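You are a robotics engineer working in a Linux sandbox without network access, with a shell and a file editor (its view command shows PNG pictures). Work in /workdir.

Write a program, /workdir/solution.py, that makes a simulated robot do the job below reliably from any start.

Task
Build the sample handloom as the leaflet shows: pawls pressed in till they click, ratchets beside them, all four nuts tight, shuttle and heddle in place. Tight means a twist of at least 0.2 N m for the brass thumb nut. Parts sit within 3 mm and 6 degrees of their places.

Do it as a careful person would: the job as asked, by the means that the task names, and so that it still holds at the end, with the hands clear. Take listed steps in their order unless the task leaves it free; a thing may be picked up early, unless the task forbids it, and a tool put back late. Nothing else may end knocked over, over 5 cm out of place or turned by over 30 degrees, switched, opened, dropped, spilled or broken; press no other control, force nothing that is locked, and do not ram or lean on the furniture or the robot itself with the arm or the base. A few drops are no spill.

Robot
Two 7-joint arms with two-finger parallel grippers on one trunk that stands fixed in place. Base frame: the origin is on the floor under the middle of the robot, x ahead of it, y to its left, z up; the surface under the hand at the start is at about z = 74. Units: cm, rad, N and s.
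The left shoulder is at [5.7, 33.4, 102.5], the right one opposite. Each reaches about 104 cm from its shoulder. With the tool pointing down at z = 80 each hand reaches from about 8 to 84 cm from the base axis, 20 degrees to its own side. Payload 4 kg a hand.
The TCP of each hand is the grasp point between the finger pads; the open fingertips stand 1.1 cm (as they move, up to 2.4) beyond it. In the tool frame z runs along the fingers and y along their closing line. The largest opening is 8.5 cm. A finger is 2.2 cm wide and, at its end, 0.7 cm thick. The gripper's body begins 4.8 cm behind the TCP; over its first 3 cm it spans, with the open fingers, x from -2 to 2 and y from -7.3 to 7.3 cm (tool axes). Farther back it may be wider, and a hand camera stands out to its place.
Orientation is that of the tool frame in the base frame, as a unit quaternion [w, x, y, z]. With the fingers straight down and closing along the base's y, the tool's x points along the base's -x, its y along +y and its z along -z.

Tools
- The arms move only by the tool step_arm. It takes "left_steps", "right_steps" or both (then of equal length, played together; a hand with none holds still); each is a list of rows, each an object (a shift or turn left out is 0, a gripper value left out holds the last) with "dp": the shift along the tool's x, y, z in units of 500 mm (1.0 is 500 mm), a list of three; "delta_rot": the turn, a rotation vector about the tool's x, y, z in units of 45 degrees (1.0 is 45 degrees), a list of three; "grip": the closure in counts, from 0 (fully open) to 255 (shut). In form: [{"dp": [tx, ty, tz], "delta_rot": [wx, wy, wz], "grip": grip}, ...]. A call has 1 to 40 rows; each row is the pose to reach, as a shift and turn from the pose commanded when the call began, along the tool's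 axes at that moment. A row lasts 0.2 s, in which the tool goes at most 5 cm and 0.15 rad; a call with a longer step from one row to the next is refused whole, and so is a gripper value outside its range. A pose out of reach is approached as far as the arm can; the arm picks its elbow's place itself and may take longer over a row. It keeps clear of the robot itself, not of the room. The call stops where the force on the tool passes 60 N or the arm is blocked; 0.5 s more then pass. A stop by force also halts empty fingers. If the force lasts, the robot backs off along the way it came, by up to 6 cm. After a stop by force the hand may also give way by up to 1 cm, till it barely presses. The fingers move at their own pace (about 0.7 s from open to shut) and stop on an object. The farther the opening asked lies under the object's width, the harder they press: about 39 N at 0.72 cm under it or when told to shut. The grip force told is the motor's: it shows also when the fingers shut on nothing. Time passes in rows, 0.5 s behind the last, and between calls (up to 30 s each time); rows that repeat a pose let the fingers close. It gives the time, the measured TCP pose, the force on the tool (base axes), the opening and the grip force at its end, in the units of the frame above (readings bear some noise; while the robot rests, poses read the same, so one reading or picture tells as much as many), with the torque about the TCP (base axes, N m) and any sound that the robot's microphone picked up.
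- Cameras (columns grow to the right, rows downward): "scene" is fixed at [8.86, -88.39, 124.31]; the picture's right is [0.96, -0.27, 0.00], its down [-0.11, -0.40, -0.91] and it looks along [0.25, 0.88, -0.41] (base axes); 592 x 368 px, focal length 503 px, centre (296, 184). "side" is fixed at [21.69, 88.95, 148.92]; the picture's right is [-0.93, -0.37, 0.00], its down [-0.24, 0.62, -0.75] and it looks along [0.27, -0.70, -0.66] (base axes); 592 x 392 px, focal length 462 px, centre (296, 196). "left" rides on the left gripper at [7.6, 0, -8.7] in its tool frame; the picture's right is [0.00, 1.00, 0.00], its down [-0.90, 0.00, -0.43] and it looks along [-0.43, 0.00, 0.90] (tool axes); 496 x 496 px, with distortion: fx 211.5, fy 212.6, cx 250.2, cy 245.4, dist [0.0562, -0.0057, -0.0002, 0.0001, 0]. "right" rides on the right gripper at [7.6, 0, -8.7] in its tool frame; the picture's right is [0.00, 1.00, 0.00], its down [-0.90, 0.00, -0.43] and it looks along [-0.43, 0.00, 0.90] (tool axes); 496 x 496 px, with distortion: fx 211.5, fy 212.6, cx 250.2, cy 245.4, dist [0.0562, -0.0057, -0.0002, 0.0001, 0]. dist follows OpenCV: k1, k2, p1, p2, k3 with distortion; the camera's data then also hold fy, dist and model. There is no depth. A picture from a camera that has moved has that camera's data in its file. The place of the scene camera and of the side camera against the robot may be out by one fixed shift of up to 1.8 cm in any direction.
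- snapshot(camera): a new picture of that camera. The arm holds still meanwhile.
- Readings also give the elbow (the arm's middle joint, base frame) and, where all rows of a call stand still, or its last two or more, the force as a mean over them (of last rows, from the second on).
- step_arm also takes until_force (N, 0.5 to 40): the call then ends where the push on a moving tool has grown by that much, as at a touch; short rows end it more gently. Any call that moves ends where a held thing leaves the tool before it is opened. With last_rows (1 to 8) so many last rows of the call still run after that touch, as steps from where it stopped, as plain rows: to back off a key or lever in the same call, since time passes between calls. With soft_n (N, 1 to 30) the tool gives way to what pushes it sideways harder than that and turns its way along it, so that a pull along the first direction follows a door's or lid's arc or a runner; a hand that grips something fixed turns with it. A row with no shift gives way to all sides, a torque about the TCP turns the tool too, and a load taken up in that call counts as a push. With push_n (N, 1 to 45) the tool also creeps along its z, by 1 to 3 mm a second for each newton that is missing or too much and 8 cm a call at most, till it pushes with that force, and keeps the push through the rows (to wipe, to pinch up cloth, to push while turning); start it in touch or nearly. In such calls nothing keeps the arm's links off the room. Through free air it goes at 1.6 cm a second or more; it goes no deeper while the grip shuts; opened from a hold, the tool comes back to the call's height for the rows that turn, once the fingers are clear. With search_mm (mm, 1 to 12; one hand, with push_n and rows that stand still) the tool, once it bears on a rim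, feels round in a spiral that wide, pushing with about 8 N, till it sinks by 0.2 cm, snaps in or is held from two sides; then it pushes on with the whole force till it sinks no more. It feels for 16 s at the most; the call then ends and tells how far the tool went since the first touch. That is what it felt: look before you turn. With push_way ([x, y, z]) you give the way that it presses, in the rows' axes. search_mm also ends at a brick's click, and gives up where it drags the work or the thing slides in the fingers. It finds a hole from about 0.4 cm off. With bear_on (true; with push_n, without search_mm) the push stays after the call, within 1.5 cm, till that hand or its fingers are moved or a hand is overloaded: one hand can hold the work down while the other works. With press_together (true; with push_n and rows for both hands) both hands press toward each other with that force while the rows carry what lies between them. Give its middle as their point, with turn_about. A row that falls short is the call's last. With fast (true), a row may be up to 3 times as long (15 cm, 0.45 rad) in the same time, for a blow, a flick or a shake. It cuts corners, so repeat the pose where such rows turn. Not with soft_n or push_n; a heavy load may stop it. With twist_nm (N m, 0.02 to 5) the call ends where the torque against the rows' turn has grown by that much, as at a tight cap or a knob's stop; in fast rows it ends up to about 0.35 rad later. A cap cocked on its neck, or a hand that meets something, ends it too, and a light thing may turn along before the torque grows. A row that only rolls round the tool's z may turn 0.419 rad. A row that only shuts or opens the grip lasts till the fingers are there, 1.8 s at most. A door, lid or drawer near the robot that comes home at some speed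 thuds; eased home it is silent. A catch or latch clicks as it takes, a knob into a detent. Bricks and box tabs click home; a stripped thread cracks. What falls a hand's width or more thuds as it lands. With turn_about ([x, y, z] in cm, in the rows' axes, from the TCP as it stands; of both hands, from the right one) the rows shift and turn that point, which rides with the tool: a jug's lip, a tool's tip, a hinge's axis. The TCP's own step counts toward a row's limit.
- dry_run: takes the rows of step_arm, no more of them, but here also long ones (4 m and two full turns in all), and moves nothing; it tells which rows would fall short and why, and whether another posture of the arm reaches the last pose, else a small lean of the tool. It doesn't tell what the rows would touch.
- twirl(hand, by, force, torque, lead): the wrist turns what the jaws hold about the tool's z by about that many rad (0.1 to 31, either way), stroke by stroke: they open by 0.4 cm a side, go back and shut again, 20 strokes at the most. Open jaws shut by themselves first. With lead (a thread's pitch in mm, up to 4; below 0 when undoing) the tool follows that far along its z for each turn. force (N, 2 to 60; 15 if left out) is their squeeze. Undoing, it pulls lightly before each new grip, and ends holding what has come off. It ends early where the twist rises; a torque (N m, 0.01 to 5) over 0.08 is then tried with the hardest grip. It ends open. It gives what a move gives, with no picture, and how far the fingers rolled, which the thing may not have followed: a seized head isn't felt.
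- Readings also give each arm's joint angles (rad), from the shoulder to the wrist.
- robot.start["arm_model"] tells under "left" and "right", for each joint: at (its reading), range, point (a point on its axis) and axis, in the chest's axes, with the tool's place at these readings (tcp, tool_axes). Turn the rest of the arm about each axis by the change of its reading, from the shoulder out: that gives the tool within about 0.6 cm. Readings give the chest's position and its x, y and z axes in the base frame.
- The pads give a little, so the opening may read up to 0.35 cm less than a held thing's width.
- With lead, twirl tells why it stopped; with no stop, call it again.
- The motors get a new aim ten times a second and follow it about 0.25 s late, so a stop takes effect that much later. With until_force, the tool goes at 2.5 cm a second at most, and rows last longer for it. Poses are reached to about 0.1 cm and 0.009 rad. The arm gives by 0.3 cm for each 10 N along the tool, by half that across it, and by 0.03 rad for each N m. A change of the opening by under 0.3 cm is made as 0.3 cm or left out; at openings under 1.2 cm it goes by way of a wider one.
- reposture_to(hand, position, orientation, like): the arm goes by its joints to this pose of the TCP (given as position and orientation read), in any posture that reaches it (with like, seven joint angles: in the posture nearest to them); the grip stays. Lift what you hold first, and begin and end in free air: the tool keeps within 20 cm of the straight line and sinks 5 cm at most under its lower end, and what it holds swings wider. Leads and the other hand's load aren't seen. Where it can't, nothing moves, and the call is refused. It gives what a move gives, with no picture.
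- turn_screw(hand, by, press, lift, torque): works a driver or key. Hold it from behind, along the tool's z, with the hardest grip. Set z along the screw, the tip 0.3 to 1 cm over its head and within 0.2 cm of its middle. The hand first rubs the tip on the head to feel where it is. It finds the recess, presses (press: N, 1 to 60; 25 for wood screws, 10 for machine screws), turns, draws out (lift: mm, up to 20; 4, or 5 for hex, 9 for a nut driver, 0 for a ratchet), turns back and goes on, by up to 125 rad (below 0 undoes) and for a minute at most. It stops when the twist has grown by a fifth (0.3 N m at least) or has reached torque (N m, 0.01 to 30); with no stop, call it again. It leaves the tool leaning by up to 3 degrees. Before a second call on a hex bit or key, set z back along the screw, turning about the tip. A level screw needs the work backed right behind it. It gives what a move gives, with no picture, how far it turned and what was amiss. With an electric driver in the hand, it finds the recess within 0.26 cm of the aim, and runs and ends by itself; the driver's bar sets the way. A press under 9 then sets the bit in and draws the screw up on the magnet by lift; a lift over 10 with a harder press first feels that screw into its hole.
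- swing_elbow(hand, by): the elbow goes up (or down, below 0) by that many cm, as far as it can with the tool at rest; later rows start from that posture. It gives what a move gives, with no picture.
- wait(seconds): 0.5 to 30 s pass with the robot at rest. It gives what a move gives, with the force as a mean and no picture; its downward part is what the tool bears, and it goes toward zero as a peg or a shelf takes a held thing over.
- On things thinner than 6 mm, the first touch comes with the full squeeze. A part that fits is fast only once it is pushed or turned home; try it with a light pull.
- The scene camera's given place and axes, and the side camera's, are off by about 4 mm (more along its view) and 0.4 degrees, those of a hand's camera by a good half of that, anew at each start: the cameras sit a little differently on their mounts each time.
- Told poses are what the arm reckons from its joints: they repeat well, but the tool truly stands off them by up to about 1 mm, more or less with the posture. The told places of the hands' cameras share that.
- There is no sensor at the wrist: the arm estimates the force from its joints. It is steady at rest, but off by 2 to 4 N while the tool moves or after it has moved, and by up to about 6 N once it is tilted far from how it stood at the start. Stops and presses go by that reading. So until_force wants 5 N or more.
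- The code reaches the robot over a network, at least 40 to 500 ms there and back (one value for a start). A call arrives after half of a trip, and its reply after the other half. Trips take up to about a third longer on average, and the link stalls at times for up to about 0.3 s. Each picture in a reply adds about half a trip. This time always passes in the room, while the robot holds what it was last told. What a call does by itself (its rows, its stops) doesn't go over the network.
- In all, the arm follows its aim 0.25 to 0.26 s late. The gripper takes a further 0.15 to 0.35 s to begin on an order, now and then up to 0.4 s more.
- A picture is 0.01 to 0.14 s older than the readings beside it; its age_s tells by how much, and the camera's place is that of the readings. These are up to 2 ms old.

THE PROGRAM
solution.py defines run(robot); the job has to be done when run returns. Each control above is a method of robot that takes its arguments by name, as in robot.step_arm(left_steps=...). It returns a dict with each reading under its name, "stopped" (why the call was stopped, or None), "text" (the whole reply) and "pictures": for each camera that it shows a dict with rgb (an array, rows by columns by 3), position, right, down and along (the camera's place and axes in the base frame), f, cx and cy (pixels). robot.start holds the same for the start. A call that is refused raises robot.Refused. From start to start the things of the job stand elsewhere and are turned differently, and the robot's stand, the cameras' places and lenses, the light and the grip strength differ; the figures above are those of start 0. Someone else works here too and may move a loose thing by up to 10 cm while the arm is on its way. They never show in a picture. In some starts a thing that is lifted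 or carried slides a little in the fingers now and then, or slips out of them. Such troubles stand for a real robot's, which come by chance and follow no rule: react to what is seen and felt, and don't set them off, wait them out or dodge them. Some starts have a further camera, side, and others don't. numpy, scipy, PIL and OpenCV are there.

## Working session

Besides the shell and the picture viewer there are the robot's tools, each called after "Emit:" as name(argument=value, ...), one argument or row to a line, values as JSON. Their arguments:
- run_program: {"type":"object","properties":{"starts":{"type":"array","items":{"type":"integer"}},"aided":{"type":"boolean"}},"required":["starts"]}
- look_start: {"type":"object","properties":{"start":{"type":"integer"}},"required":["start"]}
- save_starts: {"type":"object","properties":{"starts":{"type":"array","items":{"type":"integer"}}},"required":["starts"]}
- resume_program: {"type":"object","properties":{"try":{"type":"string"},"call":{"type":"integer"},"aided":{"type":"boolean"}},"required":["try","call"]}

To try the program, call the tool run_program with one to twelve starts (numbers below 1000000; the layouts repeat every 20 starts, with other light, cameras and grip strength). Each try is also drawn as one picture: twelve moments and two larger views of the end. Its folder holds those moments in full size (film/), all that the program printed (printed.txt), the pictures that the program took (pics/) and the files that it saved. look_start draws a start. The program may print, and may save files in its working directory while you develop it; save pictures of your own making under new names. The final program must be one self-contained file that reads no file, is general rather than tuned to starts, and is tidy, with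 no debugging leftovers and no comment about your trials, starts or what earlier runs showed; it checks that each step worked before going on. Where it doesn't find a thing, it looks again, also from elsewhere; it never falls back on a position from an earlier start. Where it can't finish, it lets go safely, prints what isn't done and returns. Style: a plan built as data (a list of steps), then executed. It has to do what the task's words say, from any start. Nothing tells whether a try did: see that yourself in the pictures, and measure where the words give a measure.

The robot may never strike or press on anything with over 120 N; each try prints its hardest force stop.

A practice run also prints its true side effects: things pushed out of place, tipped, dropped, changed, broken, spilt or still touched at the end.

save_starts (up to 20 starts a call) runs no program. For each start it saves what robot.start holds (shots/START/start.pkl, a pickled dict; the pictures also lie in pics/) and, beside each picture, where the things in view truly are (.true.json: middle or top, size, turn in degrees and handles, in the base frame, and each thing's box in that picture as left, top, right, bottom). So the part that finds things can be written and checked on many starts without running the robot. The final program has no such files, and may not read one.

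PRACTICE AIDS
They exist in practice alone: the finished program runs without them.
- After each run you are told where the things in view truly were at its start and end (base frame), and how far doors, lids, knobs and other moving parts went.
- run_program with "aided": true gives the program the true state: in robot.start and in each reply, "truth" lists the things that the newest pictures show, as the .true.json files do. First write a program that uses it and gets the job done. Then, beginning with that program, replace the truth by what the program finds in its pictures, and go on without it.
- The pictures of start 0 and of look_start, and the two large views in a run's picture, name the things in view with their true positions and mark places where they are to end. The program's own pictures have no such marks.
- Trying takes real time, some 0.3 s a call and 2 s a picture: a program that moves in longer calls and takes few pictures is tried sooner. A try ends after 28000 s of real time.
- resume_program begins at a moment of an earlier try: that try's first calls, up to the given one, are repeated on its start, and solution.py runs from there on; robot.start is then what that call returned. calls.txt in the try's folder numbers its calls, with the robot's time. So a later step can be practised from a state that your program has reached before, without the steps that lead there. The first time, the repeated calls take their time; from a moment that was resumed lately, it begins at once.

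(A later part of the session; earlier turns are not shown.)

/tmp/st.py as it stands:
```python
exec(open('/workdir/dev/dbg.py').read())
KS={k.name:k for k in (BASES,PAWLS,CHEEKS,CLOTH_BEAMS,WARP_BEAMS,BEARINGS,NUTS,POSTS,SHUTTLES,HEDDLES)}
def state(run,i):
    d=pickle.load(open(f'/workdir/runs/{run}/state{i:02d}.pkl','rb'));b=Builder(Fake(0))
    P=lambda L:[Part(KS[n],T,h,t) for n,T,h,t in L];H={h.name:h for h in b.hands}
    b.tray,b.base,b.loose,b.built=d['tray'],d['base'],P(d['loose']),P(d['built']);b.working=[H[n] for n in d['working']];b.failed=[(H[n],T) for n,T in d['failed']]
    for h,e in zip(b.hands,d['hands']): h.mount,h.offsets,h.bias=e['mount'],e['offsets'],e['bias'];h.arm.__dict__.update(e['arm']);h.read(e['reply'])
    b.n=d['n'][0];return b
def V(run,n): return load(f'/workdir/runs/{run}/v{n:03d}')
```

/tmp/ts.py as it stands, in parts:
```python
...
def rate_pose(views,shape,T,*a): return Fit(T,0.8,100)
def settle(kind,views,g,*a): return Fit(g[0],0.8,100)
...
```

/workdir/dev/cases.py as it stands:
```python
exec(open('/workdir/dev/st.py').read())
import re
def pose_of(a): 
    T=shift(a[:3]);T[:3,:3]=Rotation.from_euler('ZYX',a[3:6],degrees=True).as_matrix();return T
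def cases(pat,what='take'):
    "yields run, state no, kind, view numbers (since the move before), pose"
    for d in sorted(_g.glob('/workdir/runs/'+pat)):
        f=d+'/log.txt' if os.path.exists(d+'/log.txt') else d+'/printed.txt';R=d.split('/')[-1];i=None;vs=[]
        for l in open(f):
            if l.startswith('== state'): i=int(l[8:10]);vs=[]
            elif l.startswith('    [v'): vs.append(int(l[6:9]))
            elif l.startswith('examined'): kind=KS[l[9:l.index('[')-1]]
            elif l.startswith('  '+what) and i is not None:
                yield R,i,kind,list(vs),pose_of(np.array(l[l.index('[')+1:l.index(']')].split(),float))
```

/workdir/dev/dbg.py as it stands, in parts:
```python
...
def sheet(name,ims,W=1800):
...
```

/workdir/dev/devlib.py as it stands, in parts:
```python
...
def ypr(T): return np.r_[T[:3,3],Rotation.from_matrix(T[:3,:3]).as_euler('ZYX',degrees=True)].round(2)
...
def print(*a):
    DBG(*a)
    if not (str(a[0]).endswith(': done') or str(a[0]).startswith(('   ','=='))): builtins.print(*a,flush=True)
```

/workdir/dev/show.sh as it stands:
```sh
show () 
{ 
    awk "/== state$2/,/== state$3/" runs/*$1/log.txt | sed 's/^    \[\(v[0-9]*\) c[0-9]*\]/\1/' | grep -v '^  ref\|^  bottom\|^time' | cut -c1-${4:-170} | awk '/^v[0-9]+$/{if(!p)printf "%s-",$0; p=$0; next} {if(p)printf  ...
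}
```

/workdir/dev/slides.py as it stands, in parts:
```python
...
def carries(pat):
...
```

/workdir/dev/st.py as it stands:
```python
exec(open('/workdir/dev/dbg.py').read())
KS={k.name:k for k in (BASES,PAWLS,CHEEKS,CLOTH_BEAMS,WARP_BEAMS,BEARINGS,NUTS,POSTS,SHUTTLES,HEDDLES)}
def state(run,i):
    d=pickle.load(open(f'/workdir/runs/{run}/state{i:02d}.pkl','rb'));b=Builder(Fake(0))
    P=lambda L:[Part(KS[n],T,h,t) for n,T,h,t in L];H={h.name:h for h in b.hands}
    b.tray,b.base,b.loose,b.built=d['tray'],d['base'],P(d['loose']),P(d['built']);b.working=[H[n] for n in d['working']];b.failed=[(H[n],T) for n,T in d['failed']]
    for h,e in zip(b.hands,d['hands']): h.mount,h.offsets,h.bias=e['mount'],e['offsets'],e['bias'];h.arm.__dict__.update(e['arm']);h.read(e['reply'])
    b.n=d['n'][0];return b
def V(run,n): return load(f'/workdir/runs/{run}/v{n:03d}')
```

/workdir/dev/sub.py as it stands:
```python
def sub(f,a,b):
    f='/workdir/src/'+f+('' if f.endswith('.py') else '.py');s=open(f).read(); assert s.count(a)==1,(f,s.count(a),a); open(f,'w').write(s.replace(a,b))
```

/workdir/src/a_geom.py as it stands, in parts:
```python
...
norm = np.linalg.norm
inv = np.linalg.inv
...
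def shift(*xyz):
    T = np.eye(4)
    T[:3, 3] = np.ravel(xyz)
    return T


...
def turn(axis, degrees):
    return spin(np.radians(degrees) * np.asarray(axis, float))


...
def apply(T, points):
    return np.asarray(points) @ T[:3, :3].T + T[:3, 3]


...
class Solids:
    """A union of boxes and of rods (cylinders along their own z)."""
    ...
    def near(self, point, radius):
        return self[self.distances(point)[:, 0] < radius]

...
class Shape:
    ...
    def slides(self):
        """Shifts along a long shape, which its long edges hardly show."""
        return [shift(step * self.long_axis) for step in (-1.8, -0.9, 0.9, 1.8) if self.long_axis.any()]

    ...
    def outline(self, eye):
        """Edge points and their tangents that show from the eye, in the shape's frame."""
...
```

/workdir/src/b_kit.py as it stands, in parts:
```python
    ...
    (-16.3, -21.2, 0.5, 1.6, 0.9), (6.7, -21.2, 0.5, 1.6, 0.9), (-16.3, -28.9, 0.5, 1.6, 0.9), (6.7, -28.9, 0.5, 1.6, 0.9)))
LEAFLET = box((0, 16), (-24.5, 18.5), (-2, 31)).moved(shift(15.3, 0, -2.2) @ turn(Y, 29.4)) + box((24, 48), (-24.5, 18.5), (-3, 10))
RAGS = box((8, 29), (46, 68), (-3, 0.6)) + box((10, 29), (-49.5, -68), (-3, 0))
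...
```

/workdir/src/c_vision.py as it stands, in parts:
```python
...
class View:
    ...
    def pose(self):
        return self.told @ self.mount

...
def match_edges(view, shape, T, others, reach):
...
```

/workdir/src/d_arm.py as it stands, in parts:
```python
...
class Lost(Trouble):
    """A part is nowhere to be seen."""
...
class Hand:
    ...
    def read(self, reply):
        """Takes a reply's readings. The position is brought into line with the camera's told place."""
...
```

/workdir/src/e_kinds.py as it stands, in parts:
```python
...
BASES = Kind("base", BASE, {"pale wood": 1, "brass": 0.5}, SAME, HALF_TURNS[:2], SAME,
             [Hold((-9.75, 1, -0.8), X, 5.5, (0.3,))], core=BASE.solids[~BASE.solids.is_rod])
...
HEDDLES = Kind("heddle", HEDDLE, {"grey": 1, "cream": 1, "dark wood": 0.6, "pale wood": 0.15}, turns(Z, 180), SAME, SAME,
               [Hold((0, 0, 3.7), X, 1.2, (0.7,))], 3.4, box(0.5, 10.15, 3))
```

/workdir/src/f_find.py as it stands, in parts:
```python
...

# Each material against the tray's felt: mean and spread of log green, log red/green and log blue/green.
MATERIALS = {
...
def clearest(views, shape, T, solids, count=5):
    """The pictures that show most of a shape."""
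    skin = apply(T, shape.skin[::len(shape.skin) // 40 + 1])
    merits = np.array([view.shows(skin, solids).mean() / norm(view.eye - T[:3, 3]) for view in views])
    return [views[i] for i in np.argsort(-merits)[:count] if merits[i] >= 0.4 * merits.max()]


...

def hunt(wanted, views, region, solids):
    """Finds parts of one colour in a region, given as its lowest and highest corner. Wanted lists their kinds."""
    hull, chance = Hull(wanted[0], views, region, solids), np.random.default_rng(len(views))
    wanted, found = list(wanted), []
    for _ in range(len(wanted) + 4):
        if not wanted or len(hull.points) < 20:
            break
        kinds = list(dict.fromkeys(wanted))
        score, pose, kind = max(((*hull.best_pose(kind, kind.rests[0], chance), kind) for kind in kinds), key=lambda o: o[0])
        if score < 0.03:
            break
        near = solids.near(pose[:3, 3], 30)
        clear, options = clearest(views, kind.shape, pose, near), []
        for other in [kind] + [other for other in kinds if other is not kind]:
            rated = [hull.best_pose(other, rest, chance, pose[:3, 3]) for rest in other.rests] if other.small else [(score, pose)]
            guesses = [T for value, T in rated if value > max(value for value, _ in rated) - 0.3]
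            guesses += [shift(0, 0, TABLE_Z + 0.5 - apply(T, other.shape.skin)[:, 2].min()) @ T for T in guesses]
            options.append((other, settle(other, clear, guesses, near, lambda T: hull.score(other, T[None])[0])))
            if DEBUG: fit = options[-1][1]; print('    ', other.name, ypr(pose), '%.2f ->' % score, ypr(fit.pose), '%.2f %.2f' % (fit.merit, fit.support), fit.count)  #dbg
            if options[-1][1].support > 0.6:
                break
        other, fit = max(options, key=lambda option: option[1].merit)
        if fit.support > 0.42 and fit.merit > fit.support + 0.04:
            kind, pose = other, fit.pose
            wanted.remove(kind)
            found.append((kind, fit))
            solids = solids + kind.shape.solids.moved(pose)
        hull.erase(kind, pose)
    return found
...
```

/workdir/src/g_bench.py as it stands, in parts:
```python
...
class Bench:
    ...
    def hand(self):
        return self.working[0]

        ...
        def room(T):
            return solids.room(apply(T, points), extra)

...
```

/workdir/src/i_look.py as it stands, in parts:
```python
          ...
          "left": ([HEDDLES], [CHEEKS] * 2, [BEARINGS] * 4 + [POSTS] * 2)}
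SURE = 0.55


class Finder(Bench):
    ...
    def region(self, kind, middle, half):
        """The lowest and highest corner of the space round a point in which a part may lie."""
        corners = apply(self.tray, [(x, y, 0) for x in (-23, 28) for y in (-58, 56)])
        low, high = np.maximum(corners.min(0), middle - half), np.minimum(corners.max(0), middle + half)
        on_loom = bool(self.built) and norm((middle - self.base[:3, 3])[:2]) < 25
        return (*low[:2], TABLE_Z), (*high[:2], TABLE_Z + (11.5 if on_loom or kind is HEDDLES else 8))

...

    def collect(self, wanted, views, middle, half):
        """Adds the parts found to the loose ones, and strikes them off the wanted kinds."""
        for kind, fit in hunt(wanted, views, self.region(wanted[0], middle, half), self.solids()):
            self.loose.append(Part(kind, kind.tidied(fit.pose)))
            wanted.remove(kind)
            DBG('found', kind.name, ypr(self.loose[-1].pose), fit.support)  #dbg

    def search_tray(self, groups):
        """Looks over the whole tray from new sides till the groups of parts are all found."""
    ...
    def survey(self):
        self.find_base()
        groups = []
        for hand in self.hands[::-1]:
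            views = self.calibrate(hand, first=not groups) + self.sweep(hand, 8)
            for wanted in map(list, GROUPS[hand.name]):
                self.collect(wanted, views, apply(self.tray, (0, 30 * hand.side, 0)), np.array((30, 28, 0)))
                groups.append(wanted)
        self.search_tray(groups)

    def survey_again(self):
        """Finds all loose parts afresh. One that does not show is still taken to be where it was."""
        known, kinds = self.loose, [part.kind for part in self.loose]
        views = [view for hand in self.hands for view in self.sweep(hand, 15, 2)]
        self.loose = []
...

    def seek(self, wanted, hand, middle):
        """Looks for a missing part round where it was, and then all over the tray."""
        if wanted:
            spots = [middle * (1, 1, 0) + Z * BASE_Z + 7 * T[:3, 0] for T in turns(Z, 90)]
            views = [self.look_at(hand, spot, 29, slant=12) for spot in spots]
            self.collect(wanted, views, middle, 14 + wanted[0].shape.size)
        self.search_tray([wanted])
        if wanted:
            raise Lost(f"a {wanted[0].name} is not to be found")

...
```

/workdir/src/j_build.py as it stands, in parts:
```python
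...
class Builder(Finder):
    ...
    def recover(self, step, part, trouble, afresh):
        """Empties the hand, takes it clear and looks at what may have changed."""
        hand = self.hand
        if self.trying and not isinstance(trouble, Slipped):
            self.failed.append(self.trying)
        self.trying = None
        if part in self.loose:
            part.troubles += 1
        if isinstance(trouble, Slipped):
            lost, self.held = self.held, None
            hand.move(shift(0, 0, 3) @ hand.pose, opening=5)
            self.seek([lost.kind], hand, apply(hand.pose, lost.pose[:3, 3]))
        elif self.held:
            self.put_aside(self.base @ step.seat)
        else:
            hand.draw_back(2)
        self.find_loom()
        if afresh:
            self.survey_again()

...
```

```bash
cd /workdir; cat > /tmp/e.py <<'E'
exec(open('/workdir/dev/sub.py').read())
sub('b_kit','''LEAFLET = box''','''HEDDLE_IN_RACK = shift(0, 28.2, 2.75) @ turn(Z, 90)
LEAFLET = box''')
sub('f_find','''def hunt(wanted, views, region, solids):
    """Finds parts of one colour in a region, given as its lowest and highest corner. Wanted lists their kinds."""
''','''def believable(kind, fit, solids):
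    """Whether a fit is good enough for a part, which also neither floats nor sticks in something else."""
    return fit.support > (0.42 if kind.small else SURE) and abs(solids.room(apply(fit.pose, kind.shape.skin))) < 1


def hunt(wanted, views, region, solids):
    """Finds parts of one colour in a region, given as its lowest and highest corner. Wanted lists their kinds."""
''')
sub('f_find','''        if fit.support > 0.42 and fit.merit > fit.support + 0.04:''','''        if fit.merit > fit.support + 0.04 and (kind is BASES or believable(other, fit, near)):''')
sub('f_find','''# Each material against''','''SURE = 0.55

# Each material against''')
sub('i_look','''
SURE = 0.55
''','\n')
sub('i_look','''    def collect(self, wanted, views, middle, half):
        """Adds the parts found to the loose ones, and strikes them off the wanted kinds."""
        for kind, fit in hunt(wanted, views, self.region(wanted[0], middle, half), self.solids()):
''','''    def collect(self, wanted, views, middle, half, likely=None):
        """Adds the parts found to the loose ones, and strikes them off the wanted kinds.

        A likely pose of the first kind is tried before the space round the middle is searched.
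        """
        kind, solids, found = wanted[0], self.solids(), []
        guesses = [] if likely is None else [likely]
        if kind is HEDDLES:
            guesses.append(self.tray @ HEDDLE_IN_RACK)
        for T in guesses:
            fit = settle(kind, clearest(views, kind.shape, T, solids), [T], solids.near(T[:3, 3], 30))
            if fit.support > SURE + 0.07 * kind.small and believable(kind, fit, solids):
                found = [(kind, fit)]
                break
        for kind, fit in found or hunt(wanted, views, self.region(kind, middle, half), solids):
''')
sub('i_look','''        self.search_tray(groups)

''','''        self.search_tray(groups)
        for kind in sum(groups, []):
            if not kind.small:
                raise Lost(f"the {kind.name} is not to be found")

''')
sub('i_look','''    def seek(self, wanted, hand, middle):''','''    def seek(self, wanted, hand, middle, likely=None):''')
sub('i_look','''14 + wanted[0].shape.size)''','''14 + wanted[0].shape.size, likely)''')
sub('j_build','''apply(hand.pose, lost.pose[:3, 3]))''','''apply(hand.pose, lost.pose[:3, 3]), lost.origin)''')
E
python3 /tmp/e.py; export OMP_NUM_THREADS=1; (time python3 dev/t_survey.py '0[12][890]_start[2-6]?' heddle) 2>&1 | cut -c1-220
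```

```text
018_start20 .64 1s
018_start21 .67 1s
018_start22 .69 1s
018_start23 .59 1s
018_start30 .74 0s
018_start32 .72 1s
018_start34 .61 1s
018_start39 .63 1s
019_start40 .73 1s
020_start42 .72 1s
020_start43 .71 1s
020_start45 .69 0s
020_start51 .76 1s
020_start54 .76 1s
020_start56 .73 1s
020_start57 .69 1s
020_start59 .66 1s
020_start66 .65 1s

real	0m19.855s
user	0m16.151s
sys	0m0.592s
```

```bash
cd /workdir; for r in runs/020*; do echo $r; awk '/== state06/,/== state10/' $r/log.txt | grep 'lowered\|searched\|confirm\|block:' | cut -c1-150; done | head -190
```

```text
runs/020_start42
  lowered [-0 -0.02 -0.07] [-1.1 0.7 2.6]
  confirm [-0.21 1.23 -1.72] [-0.04 0.01 -0.05] 0.72 150
back left bearing block: done
  lowered [0.04 -0.08 1.46] [0.8 1.5 -0.5]
  searched [0.13 -0.1 0.06] he left tool went since the first touch: [0.05, -0.01, -1.39] | stopped in row 3 (left hand): it sank and bears again, or 
  confirm [-0.05 -1.32 0.87] [0.11 -0.05 -0.05] 0.82 157
front left bearing block: done
  lowered [-0.01 0.01 0.02] [-0.1 0.9 0.2]
  confirm [-0.73 0.58 -1.83] [0.05 -0.01 -0.09] 0.75 143
back right bearing block: done
  lowered [-0.01 -0.05 2.93] [0.9 2.2 0.8]
  searched [0.09 -0.04 1.42] he left tool went since the first touch: [0.09, -0.01, -1.51] | stopped in row 3 (left hand): it sank and bears again, or
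  searched [0.16 -0.11 0.02] he left tool went since the first touch: [0.09, -0.06, -1.4] | stopped in row 3 (left hand): it sank and bears again, or 
  confirm [0.26 -0.79 0.94] [0.1 -0.1 -0.06] 0.80 160
front right bearing block: done
runs/020_start43
  lowered [-0.04 -0.03 2.76] [0.3 0.1 0.8]
  searched [-0.33 0.1 1.27] he left tool went since the first touch: [-0.31, 0.12, -1.5] | stopped in row 3 (left hand): it sank and bears again, or i
  searched [-0.33 -0.02 -0.14] he left tool went since the first touch: [0.03, -0.09, -1.41] | stopped in row 3 (left hand): it sank and bears again, 
  confirm [-0.52 2.46 -0.81] [-0.17 -0.04 -0.07] 0.74 140
back left bearing block: done
  lowered [-0.03 -0.02 -0.02] [0.4 -0.6 0.2]
  confirm [-0.76 -1.12 0.28] [-0.05 0.01 -0.02] 0.84 157
front left bearing block: done
  lowered [-0.01 -0.1 2.83] [1.2 -1.6 0.8]
  searched [-0.19 -0.05 -0.08] he left tool went since the first touch: [-0.21, 0.04, -2.91] | stopped in row 3 (left hand): it sank and bears again, 
  confirm [1.64 0.75 -0.82] [-0.17 0 -0.08] 0.73 133
back right bearing block: done
  lowered [-0.01 -0.07 0.03] [0.2 -1.4 0.2]
  confirm [-0.48 0.28 -0.47] [0.05 -0.06 -0.02] 0.79 156
front right bearing block: done
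runs/020_start45
  lowered [-0.07 -0.01 2.79] [-2.3 -0.4 0]
  searched [-0.12 0.02 1.34] he left tool went since the first touch: [-0.07, 0.02, -1.48] | stopped in row 3 (left hand): it sank and bears again, or
  searched [-0.28 0.01 -0.08] he left tool went since the first touch: [-0.17, -0.03, -1.4] | stopped in row 3 (left hand): it sank and bears again, o
  confirm [0.05 2.89 -0.38] [-0.09 0.05 0.02] 0.64 149
back left bearing block: done
  lowered [0.06 0.02 0.33] [-0.2 0.2 -0.1]
  confirm [-0.16 1.54 3.28] [0.05 0.01 0.29] 0.67 185
  confirm [0.11 2.38 2.11] [0.04 -0.01 0.29] 0.64 261
  confirm [-0.1 1.85 4.04] [0.04 0.02 0.27] 0.66 380
front left bearing block: the front left bearing block is not in its place
  lowered [0.02 0.02 0.36] [-0.4 -0.2 -0.4]
  confirm [-0.34 2.09 4.07] [0.07 0.01 0.25] 0.73 187
  confirm [-0.45 1.89 4.73] [0.08 0.01 0.26] 0.73 272
  confirm [-0.37 1.66 4.71] [0.09 0.01 0.26] 0.72 343
front left bearing block: the front left bearing block is not in its place
  lowered [-0.05 -0.03 2.75] [1.7 1.4 2]
  searched [-0.02 0.02 1.17] he right tool went since the first touch: [0.02, 0.03, -1.55] | stopped in row 3 (right hand): it sank and bears again, o
  searched [0.08 0.29 -0.08] he right tool went since the first touch: [0.11, 0.24, -0.41] | stopped in row 3 (right hand): it sank and bears again, o
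  confirm [1.84 0.84 1.34] [0.17 -0.05 0.01] 0.69 146
front left bearing block: done
  lowered [-0.07 0.03 1.27] [-0.7 -1.3 -1.8]
  searched [-0.39 0.06 -0.07] he left tool went since the first touch: [-0.37, 0.06, -0.02] | stopped in row 3 (left hand): it sank and bears again, o
  confirm [0.65 0.71 -2.21] [-0.1 0.03 -0.01] 0.68 149
back right bearing block: done
  lowered [0.03 -0 1.31] [-1.1 1.4 -1.4]
  searched [0.16 -0.03 -0.05] he left tool went since the first touch: [0.04, 0.0, -0.56] | stopped in row 3 (left hand): it sank and bears again, or 
  confirm [0.74 -0.82 -0.44] [0.1 -0.09 -0.1] 0.80 148
front right bearing block: done
runs/020_start51
  lowered [0.03 0.01 1.35] [-1.3 -1.6 -0.7]
  searched [-0.29 0.1 -0.02] he left tool went since the first touch: [-0.26, 0.05, -0.04]
  confirm [0.33 -0.43 -0.56] [-0.08 0.07 -0.02] 0.72 153
back left bearing block: done
  lowered [0.08 -0.02 0.33] [-1.4 0 -1.7]
  confirm [-0.63 1.88 -4.15] [0.12 0.02 0.36] 0.70 183
  confirm [-0.36 0.84 -4.79] [0.13 0 0.32] 0.67 277
  confirm [0.05 2.67 -5.17] [0.12 -0.01 0.35] 0.71 375
front left bearing block: the front left bearing block is not in its place
  lowered [-0 0.04 2.91] [-0.4 0.8 0.7]
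  searched [0.11 -0.01 -0.06] he right tool went since the first touch: [0.07, -0.06, -2.91] | stopped in row 3 (right hand): it sank and bears again,
  confirm [0.38 0.03 1] [0.03 0.03 0.06] 0.63 161
front left bearing block: done
  lowered [0.04 0.02 -0.05] [-2.1 -1.7 -0.5]
  confirm [0.12 -1.25 0.58] [-0 0.05 0.04] 0.73 151
back right bearing block: done
front right bearing block: the left arm finds no way
front right bearing block: the left arm finds no way
front right bearing block: the left arm finds no way
  lowered [0.04 0.02 1.37] [0.6 -1.2 2.5]
  searched [0.06 -0.06 -0.05] he left tool went since the first touch: [0.03, -0.05, -1.42] | stopped in row 3 (left hand): it sank and bears again, o
  confirm [-0.33 0.5 3.4] [0.01 0.03 0.09] 0.68 173
front right bearing block: done
runs/020_start54
runs/020_start56
  lowered [0.06 0.06 0.03] [-0.9 0.1 1.6]
  confirm [0.04 0.44 -0.26] [-0.02 0.02 -0.01] 0.80 171
back left bearing block: done
  lowered [0.05 -0.04 -0.05] [-0.3 0.3 1.1]
  confirm [-0.73 0.54 -0.05] [0.06 -0.02 -0.04] 0.76 152
front left bearing block: done
  lowered [0.02 -0.01 1.35] [0.8 -1 0.6]
  searched [-0.13 -0.02 0.05] he left tool went since the first touch: [-0.17, 0.01, -0.03] | stopped in row 3 (left hand): it sank and bears again, o
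  confirm [0.35 0.25 -1.19] [-0.09 0.02 -0.07] 0.82 146
back right bearing block: done
  lowered [0.08 0.03 -0.01] [1 -0.4 4.8]
  confirm [-0.54 0.75 0.15] [0.03 -0.03 -0.12] 0.80 165
front right bearing block: done
runs/020_start57
  lowered [0.06 0.05 2.71] [-0.1 1.2 1.9]
  searched [0.05 0.05 1.19] he left tool went since the first touch: [0.01, 0.03, -1.49] | stopped in row 3 (left hand): it sank and bears again, or i
  searched [-0.33 0 -0.23] he left tool went since the first touch: [-0.4, 0.04, -0.04]
  confirm [-1.93 1.27 0.04] [-0.06 -0.13 -0.05] 0.61 165
back left bearing block: done
  lowered [0.04 -0.04 2.76] [-0.9 0.4 2.4]
  searched [0.03 -0.05 1.29] he left tool went since the first touch: [-0.01, -0.01, -1.45] | stopped in row 3 (left hand): it sank and bears again, o
  searched [-0.46 -0.07 -0.13] he left tool went since the first touch: [-0.53, 0.01, -0.02]
  confirm [-0.63 -0.66 -0.39] [0.05 0.08 -0.08] 0.79 155
front left bearing block: done
  lowered [-0.06 -0.04 1.4] [-1.2 -0.5 2.5]
  searched [-0.17 0.02 0.4] he left tool went since the first touch: [-0.2, 0.05, -1.13] | stopped in row 3 (left hand): it sank and bears again, or i
  searched [-0.21 -0.08 -0.01] he left tool went since the first touch: [0.0, -0.08, -0.36] | stopped in row 3 (left hand): it sank and bears again, o
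  confirm [1.05 0.98 0.83] [-0.05 -0.03 -0.11] 0.75 165
back right bearing block: done
  lowered [-0.03 -0.06 1.71] [-0.5 -0.9 1.7]
  searched [-0.02 -0.02 -0.2] he left tool went since the first touch: [-0.01, 0.0, -1.89] | stopped in row 3 (left hand): it sank and bears again, or
  confirm [-0.24 0.29 -1.07] [-0.02 -0.04 0.01] 0.77 157
front right bearing block: done
runs/020_start59
  lowered [0 -0.09 0.42] [-0.6 0.3 0.1]
  searched [0.03 0.09 -0.15] he left tool went since the first touch: [0.05, 0.16, -0.53] | stopped in row 3 (left hand): it sank and bears again, or 
  confirm [-0.51 -0.7 -0.12] [-0.03 0.07 -0.02] 0.84 152
back left bearing block: done
  lowered [-0.02 0.04 -0.04] [0.3 -1.8 0.7]
  confirm [-0.37 -0.77 0.5] [0.06 0.07 -0.03] 0.82 160
front left bearing block: done
  lowered [-0.01 -0.08 -0.1] [-1 -0.2 4.6]
  confirm [0.62 -0.64 0.6] [-0.01 -0.05 -0.08] 0.78 150
back right bearing block: done
  lowered [-0.03 0.05 2.87] [-1.2 0 1.1]
  searched [0.17 0.08 1.26] he left tool went since the first touch: [0.2, 0.06, -1.58] | stopped in row 3 (left hand): it sank and bears again, or is
  searched [-0.05 0.25 -0.08] he left tool went since the first touch: [-0.29, 0.21, -0.04]
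  confirm [-0.33 0.9 0.01] [0.09 0.01 0.13] 0.67 184
front right bearing block: done
runs/020_start66
  lowered [-0.05 -0.04 0.41] [0.4 0.9 0.7]
  searched [-0.42 0.04 0.21] he left tool went since the first touch: [-0.37, 0.02, -0.18]
  confirm [0.93 -1.67 4.01] [-0.02 0.07 0.21] 0.64 192
  confirm [0.99 -2.06 4.6] [-0.1 0.06 0.19] 0.73 277
  confirm [1.22 -2.45 4.02] [-0.1 0.06 0.21] 0.69 375
back left bearing block: the back left bearing block is not in its place
  lowered [-0.01 -0 2.92] [0.7 0.6 0.9]
  searched [-0.13 0.04 0.06] he left tool went since the first touch: [-0.11, 0.07, -2.87] | stopped in row 3 (left hand): it sank and bears again, or
  confirm [0.76 2.17 0.07] [-0.11 0.05 -0.03] 0.75 166
back left bearing block: done
  lowered [0.06 -0.03 0.54] [-0.9 0 1.7]
  searched [-0.05 0.07 -0.12] he left tool went since the first touch: [-0.13, 0.1, -0.63] | stopped in row 3 (left hand): it sank and bears again, or
  confirm [-0.27 -0.36 0.8] [0.02 0.05 -0.05] 0.70 146
front left bearing block: done
  lowered [0.02 0.03 0.01] [0.5 1.2 0.6]
  confirm [1.59 -0.32 -1.49] [-0.08 0.03 -0.08] 0.71 148
back right bearing block: done
  lowered [-0.02 -0.06 2.89] [0.2 0.5 0.2]
  searched [0.08 -0.08 1.35] he left tool went since the first touch: [0.07, -0.04, -1.5] | stopped in row 3 (left hand): it sank and bears again, or 
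  searched [0.09 -0.09 -0.03] he left tool went since the first touch: [0.01, -0.02, -1.39] | stopped in row 3 (left hand): it sank and bears again, o
  confirm [-1.21 -0.65 1.55] [0.03 -0.04 -0.07] 0.78 172
front right bearing block: done
```

```bash
cd /workdir; export OMP_NUM_THREADS=1; cat > /tmp/t.py <<'E'
lib=1;exec(open('/workdir/dev/slides.py').read())
def learn(view,shape,T):
    points,tangents=shape.outline(apply(inv(T),view.eye))
    e=match_edges(view,shape,T,Solids(),3)
    idx=[np.argmin(norm(points-p,axis=1)) for p in apply(inv(T),e.points)]
    keep=e.strengths>0.6
    s=copy.copy(shape);s.solids=Solids();s.long_axis=np.zeros(3)
    s.points=apply(inv(T),e.points+e.slopes*(e.misses/(e.slopes**2).sum(1))[:,None])[keep];s.tangents=tangents[idx][keep]
    return s
drops=np.arange(-0.3,1.6,0.05)
for R,kind,cur in carries(sys.argv[1]):
    v=V(R,cur[0][0]);H=v.d['held'][1]
    s=learn(v,kind.shape,v.d['tool']@H)
    for c in cur[1:]:
        if c[1]!='aim': continue
        w=V(R,c[0]);T=w.d['tool']@H
        S=np.array([rate_pose([w],s,shift(0,0,-d)@T).support for d in drops])
        i=S.argmax();far=abs(drops-drops[i])>0.25
        tr=None if c[2] is None else (w.d['tool'][:3,:3]@c[2])
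        flag=abs(drops[i])>0.12 or S[i]<0.55 or tr is not None and abs(tr[2])>0.2
        if flag or '-a' in sys.argv: print(R[-2:],kind.name[:9],c[0],len(s.points),'still %.2f best %.2f at %.2f next %.2f'%(S[6],S[i],drops[i],S[far].max()),'true',None if tr is None else tr.round(2),c[3],c[4])
E
time python3 /tmp/t.py '020*'
```

```text
42 pawl 42 8 still 0.53 best 0.53 at -0.00 next 0.20 true [-0.03  0.02  0.02] 0 0
42 thumb nut 114 52 still 0.51 best 0.53 at -0.05 next 0.22 true [ 0.06  0.03 -0.05] 1 0
43 pawl 44 15 still 0.25 best 0.45 at 0.10 next 0.30 true [ 0.01  0.01 -0.07] 1 1
43 pawl 51 9 still 0.33 best 0.38 at 0.15 next 0.29 true [0.04 0.01 0.  ] 0 0
45 pawl 50 11 still 0.43 best 0.43 at -0.00 next 0.27 true [-0.05  0.02  0.06] 0 0
45 pawl 56 9 still 0.48 best 0.61 at -0.15 next 0.23 true [-0.06 -0.01 -0.02] 1 0
45 pawl 57 9 still 0.49 best 0.49 at -0.00 next 0.24 true [ 0.01  0.   -0.02] 0 0
51 pawl 61 11 still 0.35 best 0.35 at -0.00 next 0.26 true [-0.07  0.02 -0.06] 0 0
51 pawl 68 9 still 0.47 best 0.47 at -0.00 next 0.21 true [ 0.02  0.05 -0.07] 0 0
51 bearing b 138 58 still 0.70 best 0.73 at -0.15 next 0.54 true [-0.09 -0.09 -0.01] 0 0
51 heddle bl 220 102 still 0.28 best 0.34 at 0.25 next 0.31 true [-0.09  0.77  0.29] 41 0
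51 heddle bl 221 102 still 0.24 best 0.35 at -0.30 next 0.34 true [-0.02  0.76  0.23] 41 0
54 pawl 37 9 still 0.53 best 0.53 at -0.00 next 0.22 true [ 0.   -0.04  0.01] 0 0
54 pawl 38 9 still 0.48 best 0.55 at 0.05 next 0.23 true [0.04 0.01 0.02] 0 0
56 pawl 34 11 still 0.46 best 0.48 at -0.20 next 0.22 true [-0.06 -0.02 -0.01] 1 0
56 pawl 35 11 still 0.47 best 0.47 at -0.00 next 0.25 true [-0.09 -0.08  0.01] 0 0
56 pawl 41 9 still 0.50 best 0.50 at -0.00 next 0.28 true [-0.08 -0.07  0.02] 1 0
56 pawl 42 9 still 0.51 best 0.51 at -0.00 next 0.30 true [-0.04 -0.04  0.07] 1 0
57 pawl 31 11 still 0.42 best 0.46 at -0.15 next 0.27 true [ 0.04 -0.05  0.04] 1 1
57 pawl 38 9 still 0.51 best 0.51 at -0.00 next 0.26 true [-0.01  0.05  0.  ] 0 1
59 pawl 45 9 still 0.49 best 0.49 at -0.00 next 0.23 true [-0.01 -0.03  0.01] 0 0
59 pawl 46 9 still 0.49 best 0.49 at -0.00 next 0.24 true [ 0.04 -0.02  0.  ] 0 1
59 cheek 67 149 still 0.42 best 0.87 at 0.55 next 0.59 true [ 0.02  0.   -0.57] 0 0
59 heddle bl 195 60 still 0.35 best 0.42 at -0.30 next 0.36 true [0.15 0.12 0.03] 93 91
59 heddle bl 196 60 still 0.21 best 0.35 at 1.50 next 0.30 true [-0.02 -0.05  1.22] 93 88
66 pawl 60 9 still 0.53 best 0.56 at -0.15 next 0.28 true [ 0.01  0.02 -0.02] 0 0
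66 pawl 61 9 still 0.46 best 0.46 at -0.00 next 0.26 true [-0.03 -0.05 -0.04] 0 0
66 cheek 82 148 still 0.40 best 0.73 at 0.70 next 0.54 true [ 0.    0.03 -0.71] 1 1
66 warp beam 90 77 still 0.59 best 0.73 at 0.20 next 0.56 true [ 0.   -0.01 -0.25] 89 180
66 warp beam 91 77 still 0.53 best 0.78 at 0.30 next 0.53 true [ 0.02 -0.02 -0.23] 89 180
real	0m23.670s
user	0m14.288s
sys	0m1.430s
```

```bash
cd /workdir; export OMP_NUM_THREADS=1; python3 /tmp/t.py '020*' -a | awk '{k=$2; for(i=1;i<=NF;i++) if($i=="still") s[k]=s[k] " " substr($(i+1),2)} END{for(k in s) print k, s[k]}'; source dev/show.sh; show 59 14 16 | head -60
```

```text
cloth  .86 .86 .85 .83 .91 .92 .84 .77 .79 .78 .83 .84 .89 .91 .81 .78
shuttle  .82 .78 .76 .79 .84 .87 .67 .70 .89 .90 .92 .94 .92 .94 .81 .83 .89 .91 .72 .73
heddle  .70 .71 .78 .74 .75 .71 .61 .66 .68 .70 .78 .68 .63 .72 .72 .75 .72 .74 .28 .24 .63 .57 .66 .64 .56 .73 .72 .80 .79 .76 .72 .83 .75 .73 .74 .76 .83 .80 .35 .21 .73 .65 .79 .71
pawl  .61 .55 .65 .53 .73 .25 .56 .33 .64 .43 .48 .49 .65 .35 .65 .47 .55 .72 .53 .48 .46 .47 .50 .51 .64 .42 .65 .51 .49 .49 .71 .60 .53 .46 .58 .56
cheek  .89 .85 .89 .81 .87 .87 .86 .83 .91 .89 .93 .88 .87 .86 .42 .85 .40
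warp  .87 .87 .92 .89 .87 .77 .64 .77 .65 .70 .85 .72 .78 .82 .88 .59 .53
thumb  .51 .74 .73 .70 .69 .70 .69 .81 .68 .69 .74 .78 .65 .80 .76 .79 .76 .69 .70 .69 .65 .69 .66 .82 .73 .85 .63 .83 .59 .68 .75 .77 .84 .71 .80 .73 .76 .74 .82 .78 .66 .62 .77 .70
bearing  .81 .74 .76 .81 .75 .83 .85 .78 .77 .82 .64 .75 .75 .77 .63 .85 .70 .70 .75 .86 .86 .67 .89 .75 .88 .87 .86 .75 .87 .73 .77 .78 .68 .74 .72 .63
== state14 at call 567
v182-v183 examined heddle block [63.79 34.9 76.67 24.86 0 0.01] 0.76 2
move left heddle block left True 0.19 [63.79 34.9 79.48 -65.14 0.01 -180] [44.44 8.79 85.62 -91.43 0 -180] (0 0 1.10) 5.00
v184-v184   take left [63.8 34.9 76.65 24.4 0 0.01] by [0.01 0 -0.01 -0.46 0 0] 0.74 0.69 124
  held 3.60 [0.04 -0.05 -0.08 0.16 0.2 0.12] [0.2 -1.9 0.2]
v185-v186   in hand ([0.01 0.01 -0.01] 0.60) 107
  base [43.99 -2.71 76.4 -1.78] by [-0.16 -0.01 -0.34] 0.73 719
v187-v187   in hand ([0 0 -0.01] 0.64) 107
  base [44 -2.71 76.4 -1.81] by [0.01 0 -0.03] 0.73 677
  lowered [0.05 -0.01 0.04] [-0.4 -0.2 0.7]
v188-v189   base [44.04 -2.72 76.4 -1.8] by [0.04 -0.01 0.01] 0.73 662
v190-v190   base [44.02 -2.75 76.4 -1.83] by [-0.02 -0.03 -0.03] 0.65 766
  confirm [-0.46 -0.56 0.32] [-0 0 0.02] 0.79 242
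left heddle block: done
== state15 at call 593
v191-v192 examined heddle block [60.72 37.52 75.03 126.56 0.07 92.48] 0.78 2
move right heddle block left False 17.67 [61.67 38.22 76.7 -143.45 -2.48 -179.93] [46.87 17.89 77.52 -143.71 0 -180] (0 0 1.10) 5.00
v193-v193   take left [60.72 37.52 75.02 126.33 -0.11 92.6] by [0 -0.01 0 0.19 -0.22 0.12] 0.76 0.68 87
  held 3.60 [0 0.01 -0.06 -0.18 -0.14 -0.09] [-1.4 0.7 4.2]
v194-v195   in hand ([0.01 0 -0.01] 0.36) ([-0.15 -0.15 2.44] 0.72) 75
  lowered [0.26 -0.17 1.46] [-1.3 -0.7 3.2]
right heddle block: something is in the way on the felt
v196-v196   in hand ([-0.01 -0.01 0.01] 0.28) 75
  lowered [0 -0.01 1.47] [-0.5 -1.7 1.4]
v197-v200   base [43.67 -1.91 76.4 -1.66] by [-0.38 0.82 0.17] 0.23 3248
  base [43.67 -1.91 76.4 -1.66] by [-0.38 0.82 0.17] 0.23 3248
v201-v203   base [43.63 -1.99 76.4 -1.86] by [-0.41 0.75 -0.03] 0.22 7196
  base [43.63 -1.99 76.4 -1.86] by [-0.41 0.75 -0.03] 0.22 7196
right heddle block: the loom is not to be found
v204-v206   base [43.28 -2.73 76.4 -1.75] by [-0.74 -0.01 0.08] 0.23 3861
  base [43.28 -2.73 76.4 -1.75] by [-0.74 -0.01 0.08] 0.23 3861
v207-v209   base [43.27 -2.7 76.4 -1.74] by [-0.75 0.02 0.1] 0.23 7906
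  base [43.27 -2.7 76.4 -1.74] by [-0.75 0.02 0.1] 0.23 7906
right heddle block: the loom is not to be found
v210-v212   base [43.26 -2.73 76.4 -1.77] by [-0.76 -0.01 0.06] 0.23 3858
  base [43.26 -2.73 76.4 -1.77] by [-0.76 -0.01 0.06] 0.23 3858
v213-v215   base [44.02 -2.74 76.4 -4.82] by [0 0.01 -2.99] 0.22 7407
  base [44.02 -2.74 76.4 -4.82] by [0 0.01 -2.99] 0.22 7407
right heddle block: the loom is not to be found
v216-v218   base [43.58 -1.96 76.4 -1.91] by [-0.46 0.78 -0.08] 0.22 3292
  base [43.58 -1.96 76.4 -1.91] by [-0.46 0.78 -0.08] 0.22 3292
v219-v221   base [43.63 -1.98 76.4 -1.83] by [-0.42 0.76 0] 0.22 6959
  base [43.63 -1.98 76.4 -1.83] by [-0.42 0.76 0] 0.22 6959
right heddle block: the loom is not to be found
v222-v224   base [43.61 -2.03 76.4 -1.79] by [-0.43 0.71 0.05] 0.22 3883
  base [43.61 -2.03 76.4 -1.79] by [-0.43 0.71 0.05] 0.22 3883
v225-v227   base [44.41 -2.07 76.4 -1.86] by [0.37 0.69 -0.03] 0.22 7983
  base [44.41 -2.07 76.4 -1.86] by [0.37 0.69 -0.03] 0.22 7983
right heddle block: the loom is not to be found
v228-v230   base [43.28 -2.73 76.4 -1.77] by [-0.74 0 0.06] 0.24 3858
  base [43.28 -2.73 76.4 -1.77] by [-0.74 0 0.06] 0.24 3858
v231-v233   base [43.63 -2.03 76.4 -1.88] by [-0.41 0.71 -0.05] 0.22 7549
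  base [43.63 -2.03 76.4 -1.88] by [-0.41 0.71 -0.05] 0.22 7549
right heddle block: the loom is not to be found
v234-v236   base [43.58 -1.96 76.4 -1.89] by [-0.46 0.77 -0.06] 0.22 3278
  base [43.58 -1.96 76.4 -1.89] by [-0.46 0.77 -0.06] 0.22 3278
v237-v239   base [43.62 -1.98 76.4 -1.82] by [-0.42 0.75 0.01] 0.22 6948
  base [43.62 -1.98 76.4 -1.82] by [-0.42 0.75 0.01] 0.22 6948
right heddle block: the loom is not to be found
v240-v242   base [43.63 -2.03 76.4 -1.85] by [-0.42 0.71 -0.02] 0.22 3906
```

```bash
cd /workdir; cat > /tmp/t2.py <<'E'
exec(open('/workdir/dev/cases.py').read())
R='020_start59'
sheet('a',[raw(V(R,n),1.15) for n in (193,194,195,196,197,198)])
for n in (194,195,196,197,198,199):
    D=V(R,n).d;print(n,ypr(D['tool']),[(t['name'][:12],np.round(t['centre'],1).tolist(),t['yaw'],t['tilt']) for t in D['truth'] if 'block' in t['name'] and 'hedd' in t['name'] or 'base' in t['name'] or 'rigid' in t['name']])
E
python3 /tmp/t2.py; grep -n -A12 'v196' runs/020_start59/log.txt | cut -c1-250
```

```text
194 [  61.65   38.19   76.74 -143.52   -2.49  179.79] [('heddle block', [60.8, 37.6, 75.2], -144.0, 94), ('heddle block', [44.5, 8.8, 82.9], 88.0, 0), ('rigid heddle', [44.5, 25.5, 79.2], 0.0, 0)]
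195 [  46.56   17.35   80.35 -143.82   -0.82 -179.96] [('heddle block', [45.9, 16.9, 78.8], -133.0, 93), ('heddle block', [40.2, 1.0, 82.9], 90.0, 0), ('rigid heddle', [39.9, 14.0, 76.0], 1.0, 99)]
196 [  42.32   17.66   80.32 -150.32    2.4   180.  ] [('heddle block', [41.5, 17.2, 79.9], -158.0, 93), ('heddle block', [40.2, 1.0, 82.9], 90.0, 0), ('rigid heddle', [40.0, 14.0, 76.0], 1.0, 99)]
197 [  42.27   17.67   78.86 -150.23    2.88 -179.91] [('heddle block', [41.4, 17.2, 78.4], -152.0, 92), ('heddle block', [40.2, 1.0, 82.9], 90.0, 0), ('rigid heddle', [40.0, 14.0, 76.0], 1.0, 99)]
198 [  44.09   -0.41   97.04   90.07   -0.15 -179.43] [('heddle block', [41.5, 17.1, 78.1], 91.0, 86), ('heddle block', [40.2, 1.0, 82.9], 90.0, 0), ('rigid heddle', [40.0, 14.0, 76.0], 1.0, 99)]
199 [ 44.   -12.59  94.62  90.08 -35.04 179.83] [('heddle block', [41.5, 17.1, 78.1], 91.0, 86), ('heddle block', [40.2, 1.0, 82.9], 90.0, 0), ('rigid heddle', [40.0, 14.0, 76.0], 1.0, 99)]
505:    [v196 c619]
506-  in hand ([-0.01 -0.01 0.01] 0.28) 75
507-  lowered [0 -0.01 1.47] [-0.5 -1.7 1.4]
508-  bottom
509-    [v197 c623]
510-    [v198 c631]
511-    [v199 c633]
512-    [v200 c635]
513-  base [43.67 -1.91 76.4 -1.66] by [-0.38 0.82 0.17] 0.23 3248
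514-  base [43.67 -1.91 76.4 -1.66] by [-0.38 0.82 0.17] 0.23 3248
515-    [v201 c638]
516-    [v202 c640]
517-    [v203 c642]
```

View /workdir/v/a.png

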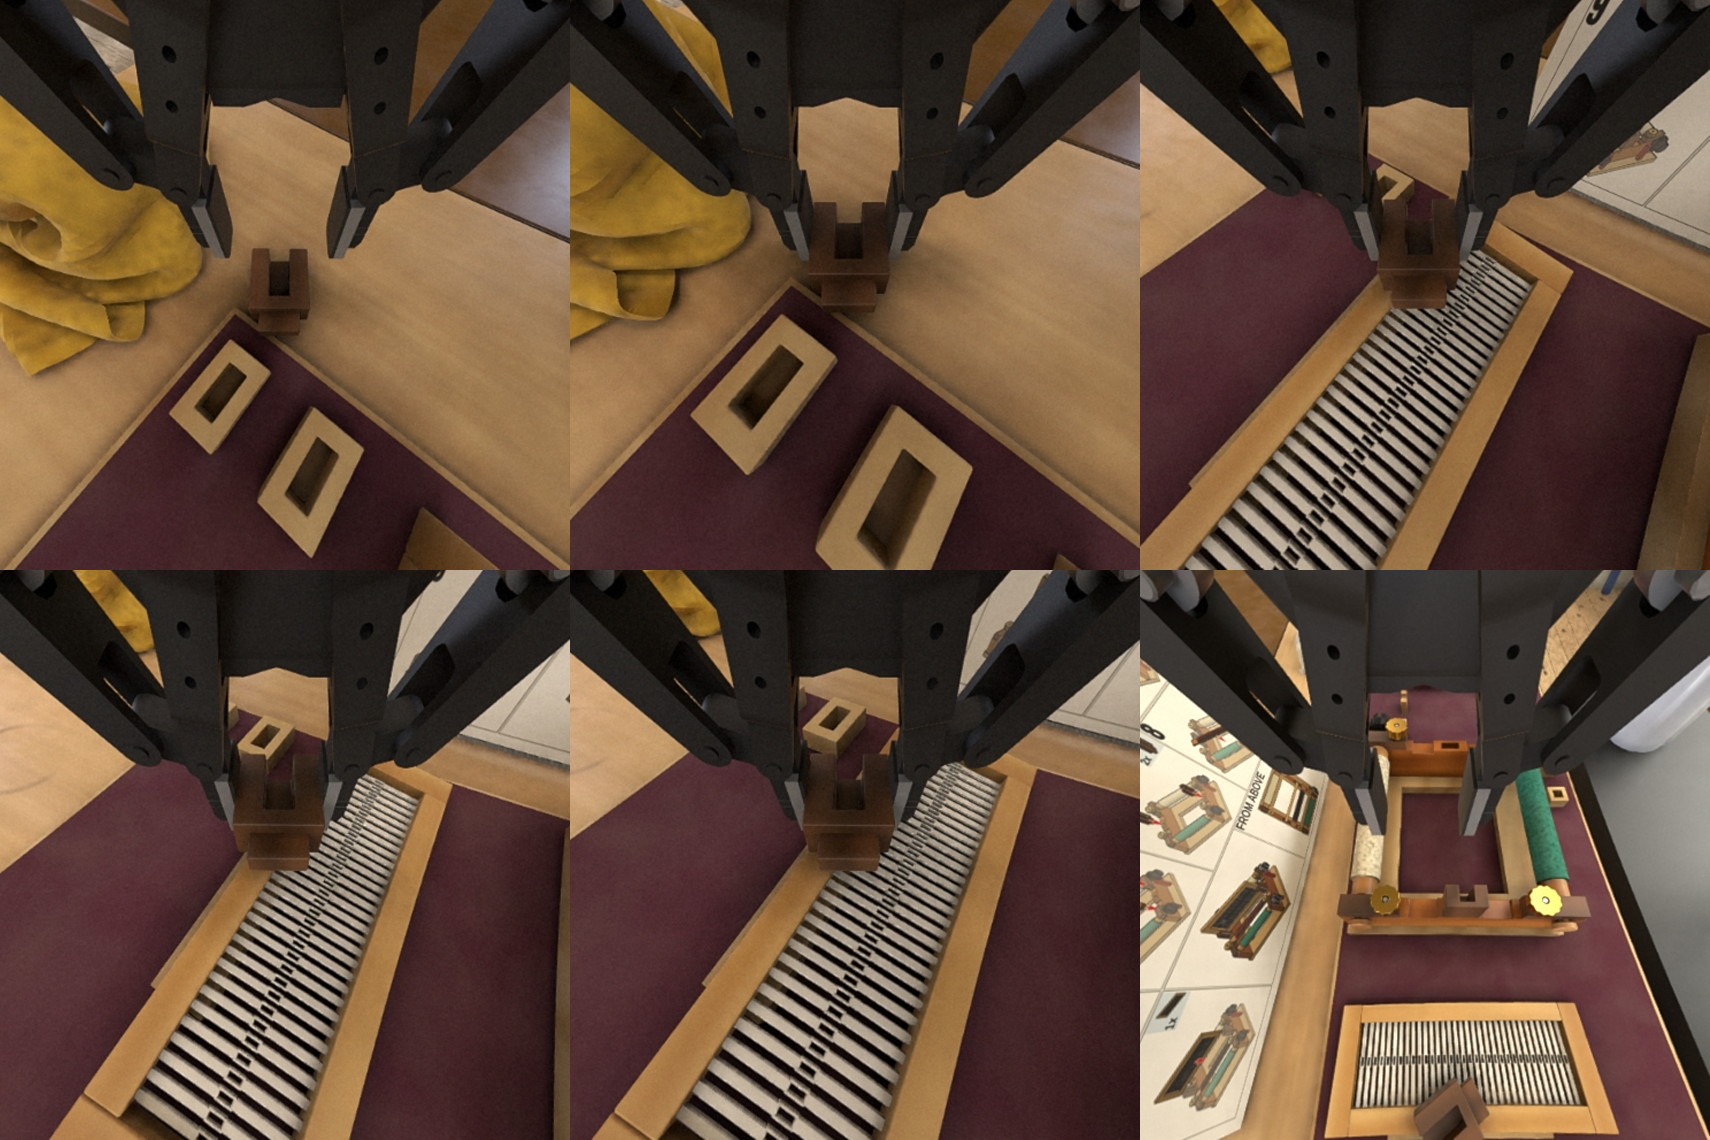

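```bash
cd /workdir; source dev/show.sh; show 57 06 10 200 | grep -v '  base\|lowered\|searched' | head -70; grep -h -B3 '  held' runs/020*/log.txt | grep -A3 'move' | awk '/^move/{m=$0} /held/{print m; print $0}' | head -0
```

```text
== state06 at call 263
v087-v088 examined bearing block [58.64 41.1 75.3 24.49 0 0] 0.85 2
move back left bearing block left True 0.61 [57.27 40.48 77.74 -155.51 0 180] [67.09 13.62 84.53 179.93 0 180] (-1.50 0 0) 3.40
v089-v089   take left [58.65 41.12 75.34 24.48 0 0] by [0.02 0.01 0.03 -0.01 0 0] 0.84 0.78 77
  held 2.01 [0 -0.02 -0.06 -0.23 -0.23 0.05] [-0.3 -0.3 1.1]
v090-v091   in hand ([-0.01 -0.01 0.01] 0.62) 57
  confirm [-1.93 1.27 0.04] [-0.06 -0.13 -0.05] 0.61 165
back left bearing block: done
== state07 at call 294
v095-v096 examined bearing block [49.46 44.39 75.36 178.13 0.01 0] 0.86 2
move front left bearing block left True 0.51 [50.95 44.34 77.44 -1.87 -0.01 -180] [51.89 13.73 84.18 0.17 0 180] (-1.50 0 0) 3.40
v097-v097   take left [49.44 44.41 75.41 178.12 0.01 0] by [0.01 -0.02 0.06 -0.01 0 0] 0.83 0.75 79
  held 2.01 [0 0 -0.03 0.07 -0.13 0.23] [-0.2 -0.1 1.4]
v098-v099   in hand ([0 0 0.01] 0.64) 57
  confirm [-0.63 -0.66 -0.39] [0.05 0.08 -0.08] 0.79 155
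front left bearing block: done
== state08 at call 323
v103-v104 examined bearing block [43.95 40.35 75.6 95.01 0 0] 0.80 2
move back right bearing block left True 4.53 [44.18 37.63 77.95 -84.99 15 180] [65.7 -9.11 84.45 -178.69 15 -180] (-2.10 0 0) 3.40
v105-v105   take left [43.93 40.34 75.53 94.93 0 0] by [-0.01 0.01 -0.07 -0.08 0 0] 0.79 0.77 82
  held 2.01 [-0.03 0.08 -0.03 -0.08 0.21 0.14] [0.1 -0.8 2.1]
v106-v107   in hand ([-0.01 -0.01 0.02] 0.73) 53
  confirm [1.05 0.98 0.83] [-0.05 -0.03 -0.11] 0.75 165
back right bearing block: done
== state09 at call 352
v111-v112 examined bearing block [58.82 35.73 75.36 -160.55 0 0] 0.86 2
move front right bearing block left True 4.85 [60.7 36.71 77.77 -160.55 0 -170] [52.32 -9.37 84.53 -179.02 0 180] (-2.10 0 0) 3.40
v113-v113   take left [58.83 35.73 75.36 -160.65 0 0] by [-0.01 0 0 -0.1 0 0] 0.84 0.79 82
  held 2.09 [-0.04 0.02 -0.05 0.17 -0.12 0.15] [0 0.1 2.6]
v114-v115   in hand ([0 0 0.01] 0.63) 66
  confirm [-0.24 0.29 -1.07] [-0.02 -0.04 0.01] 0.77 157
front right bearing block: done
== state10 at call 380
```

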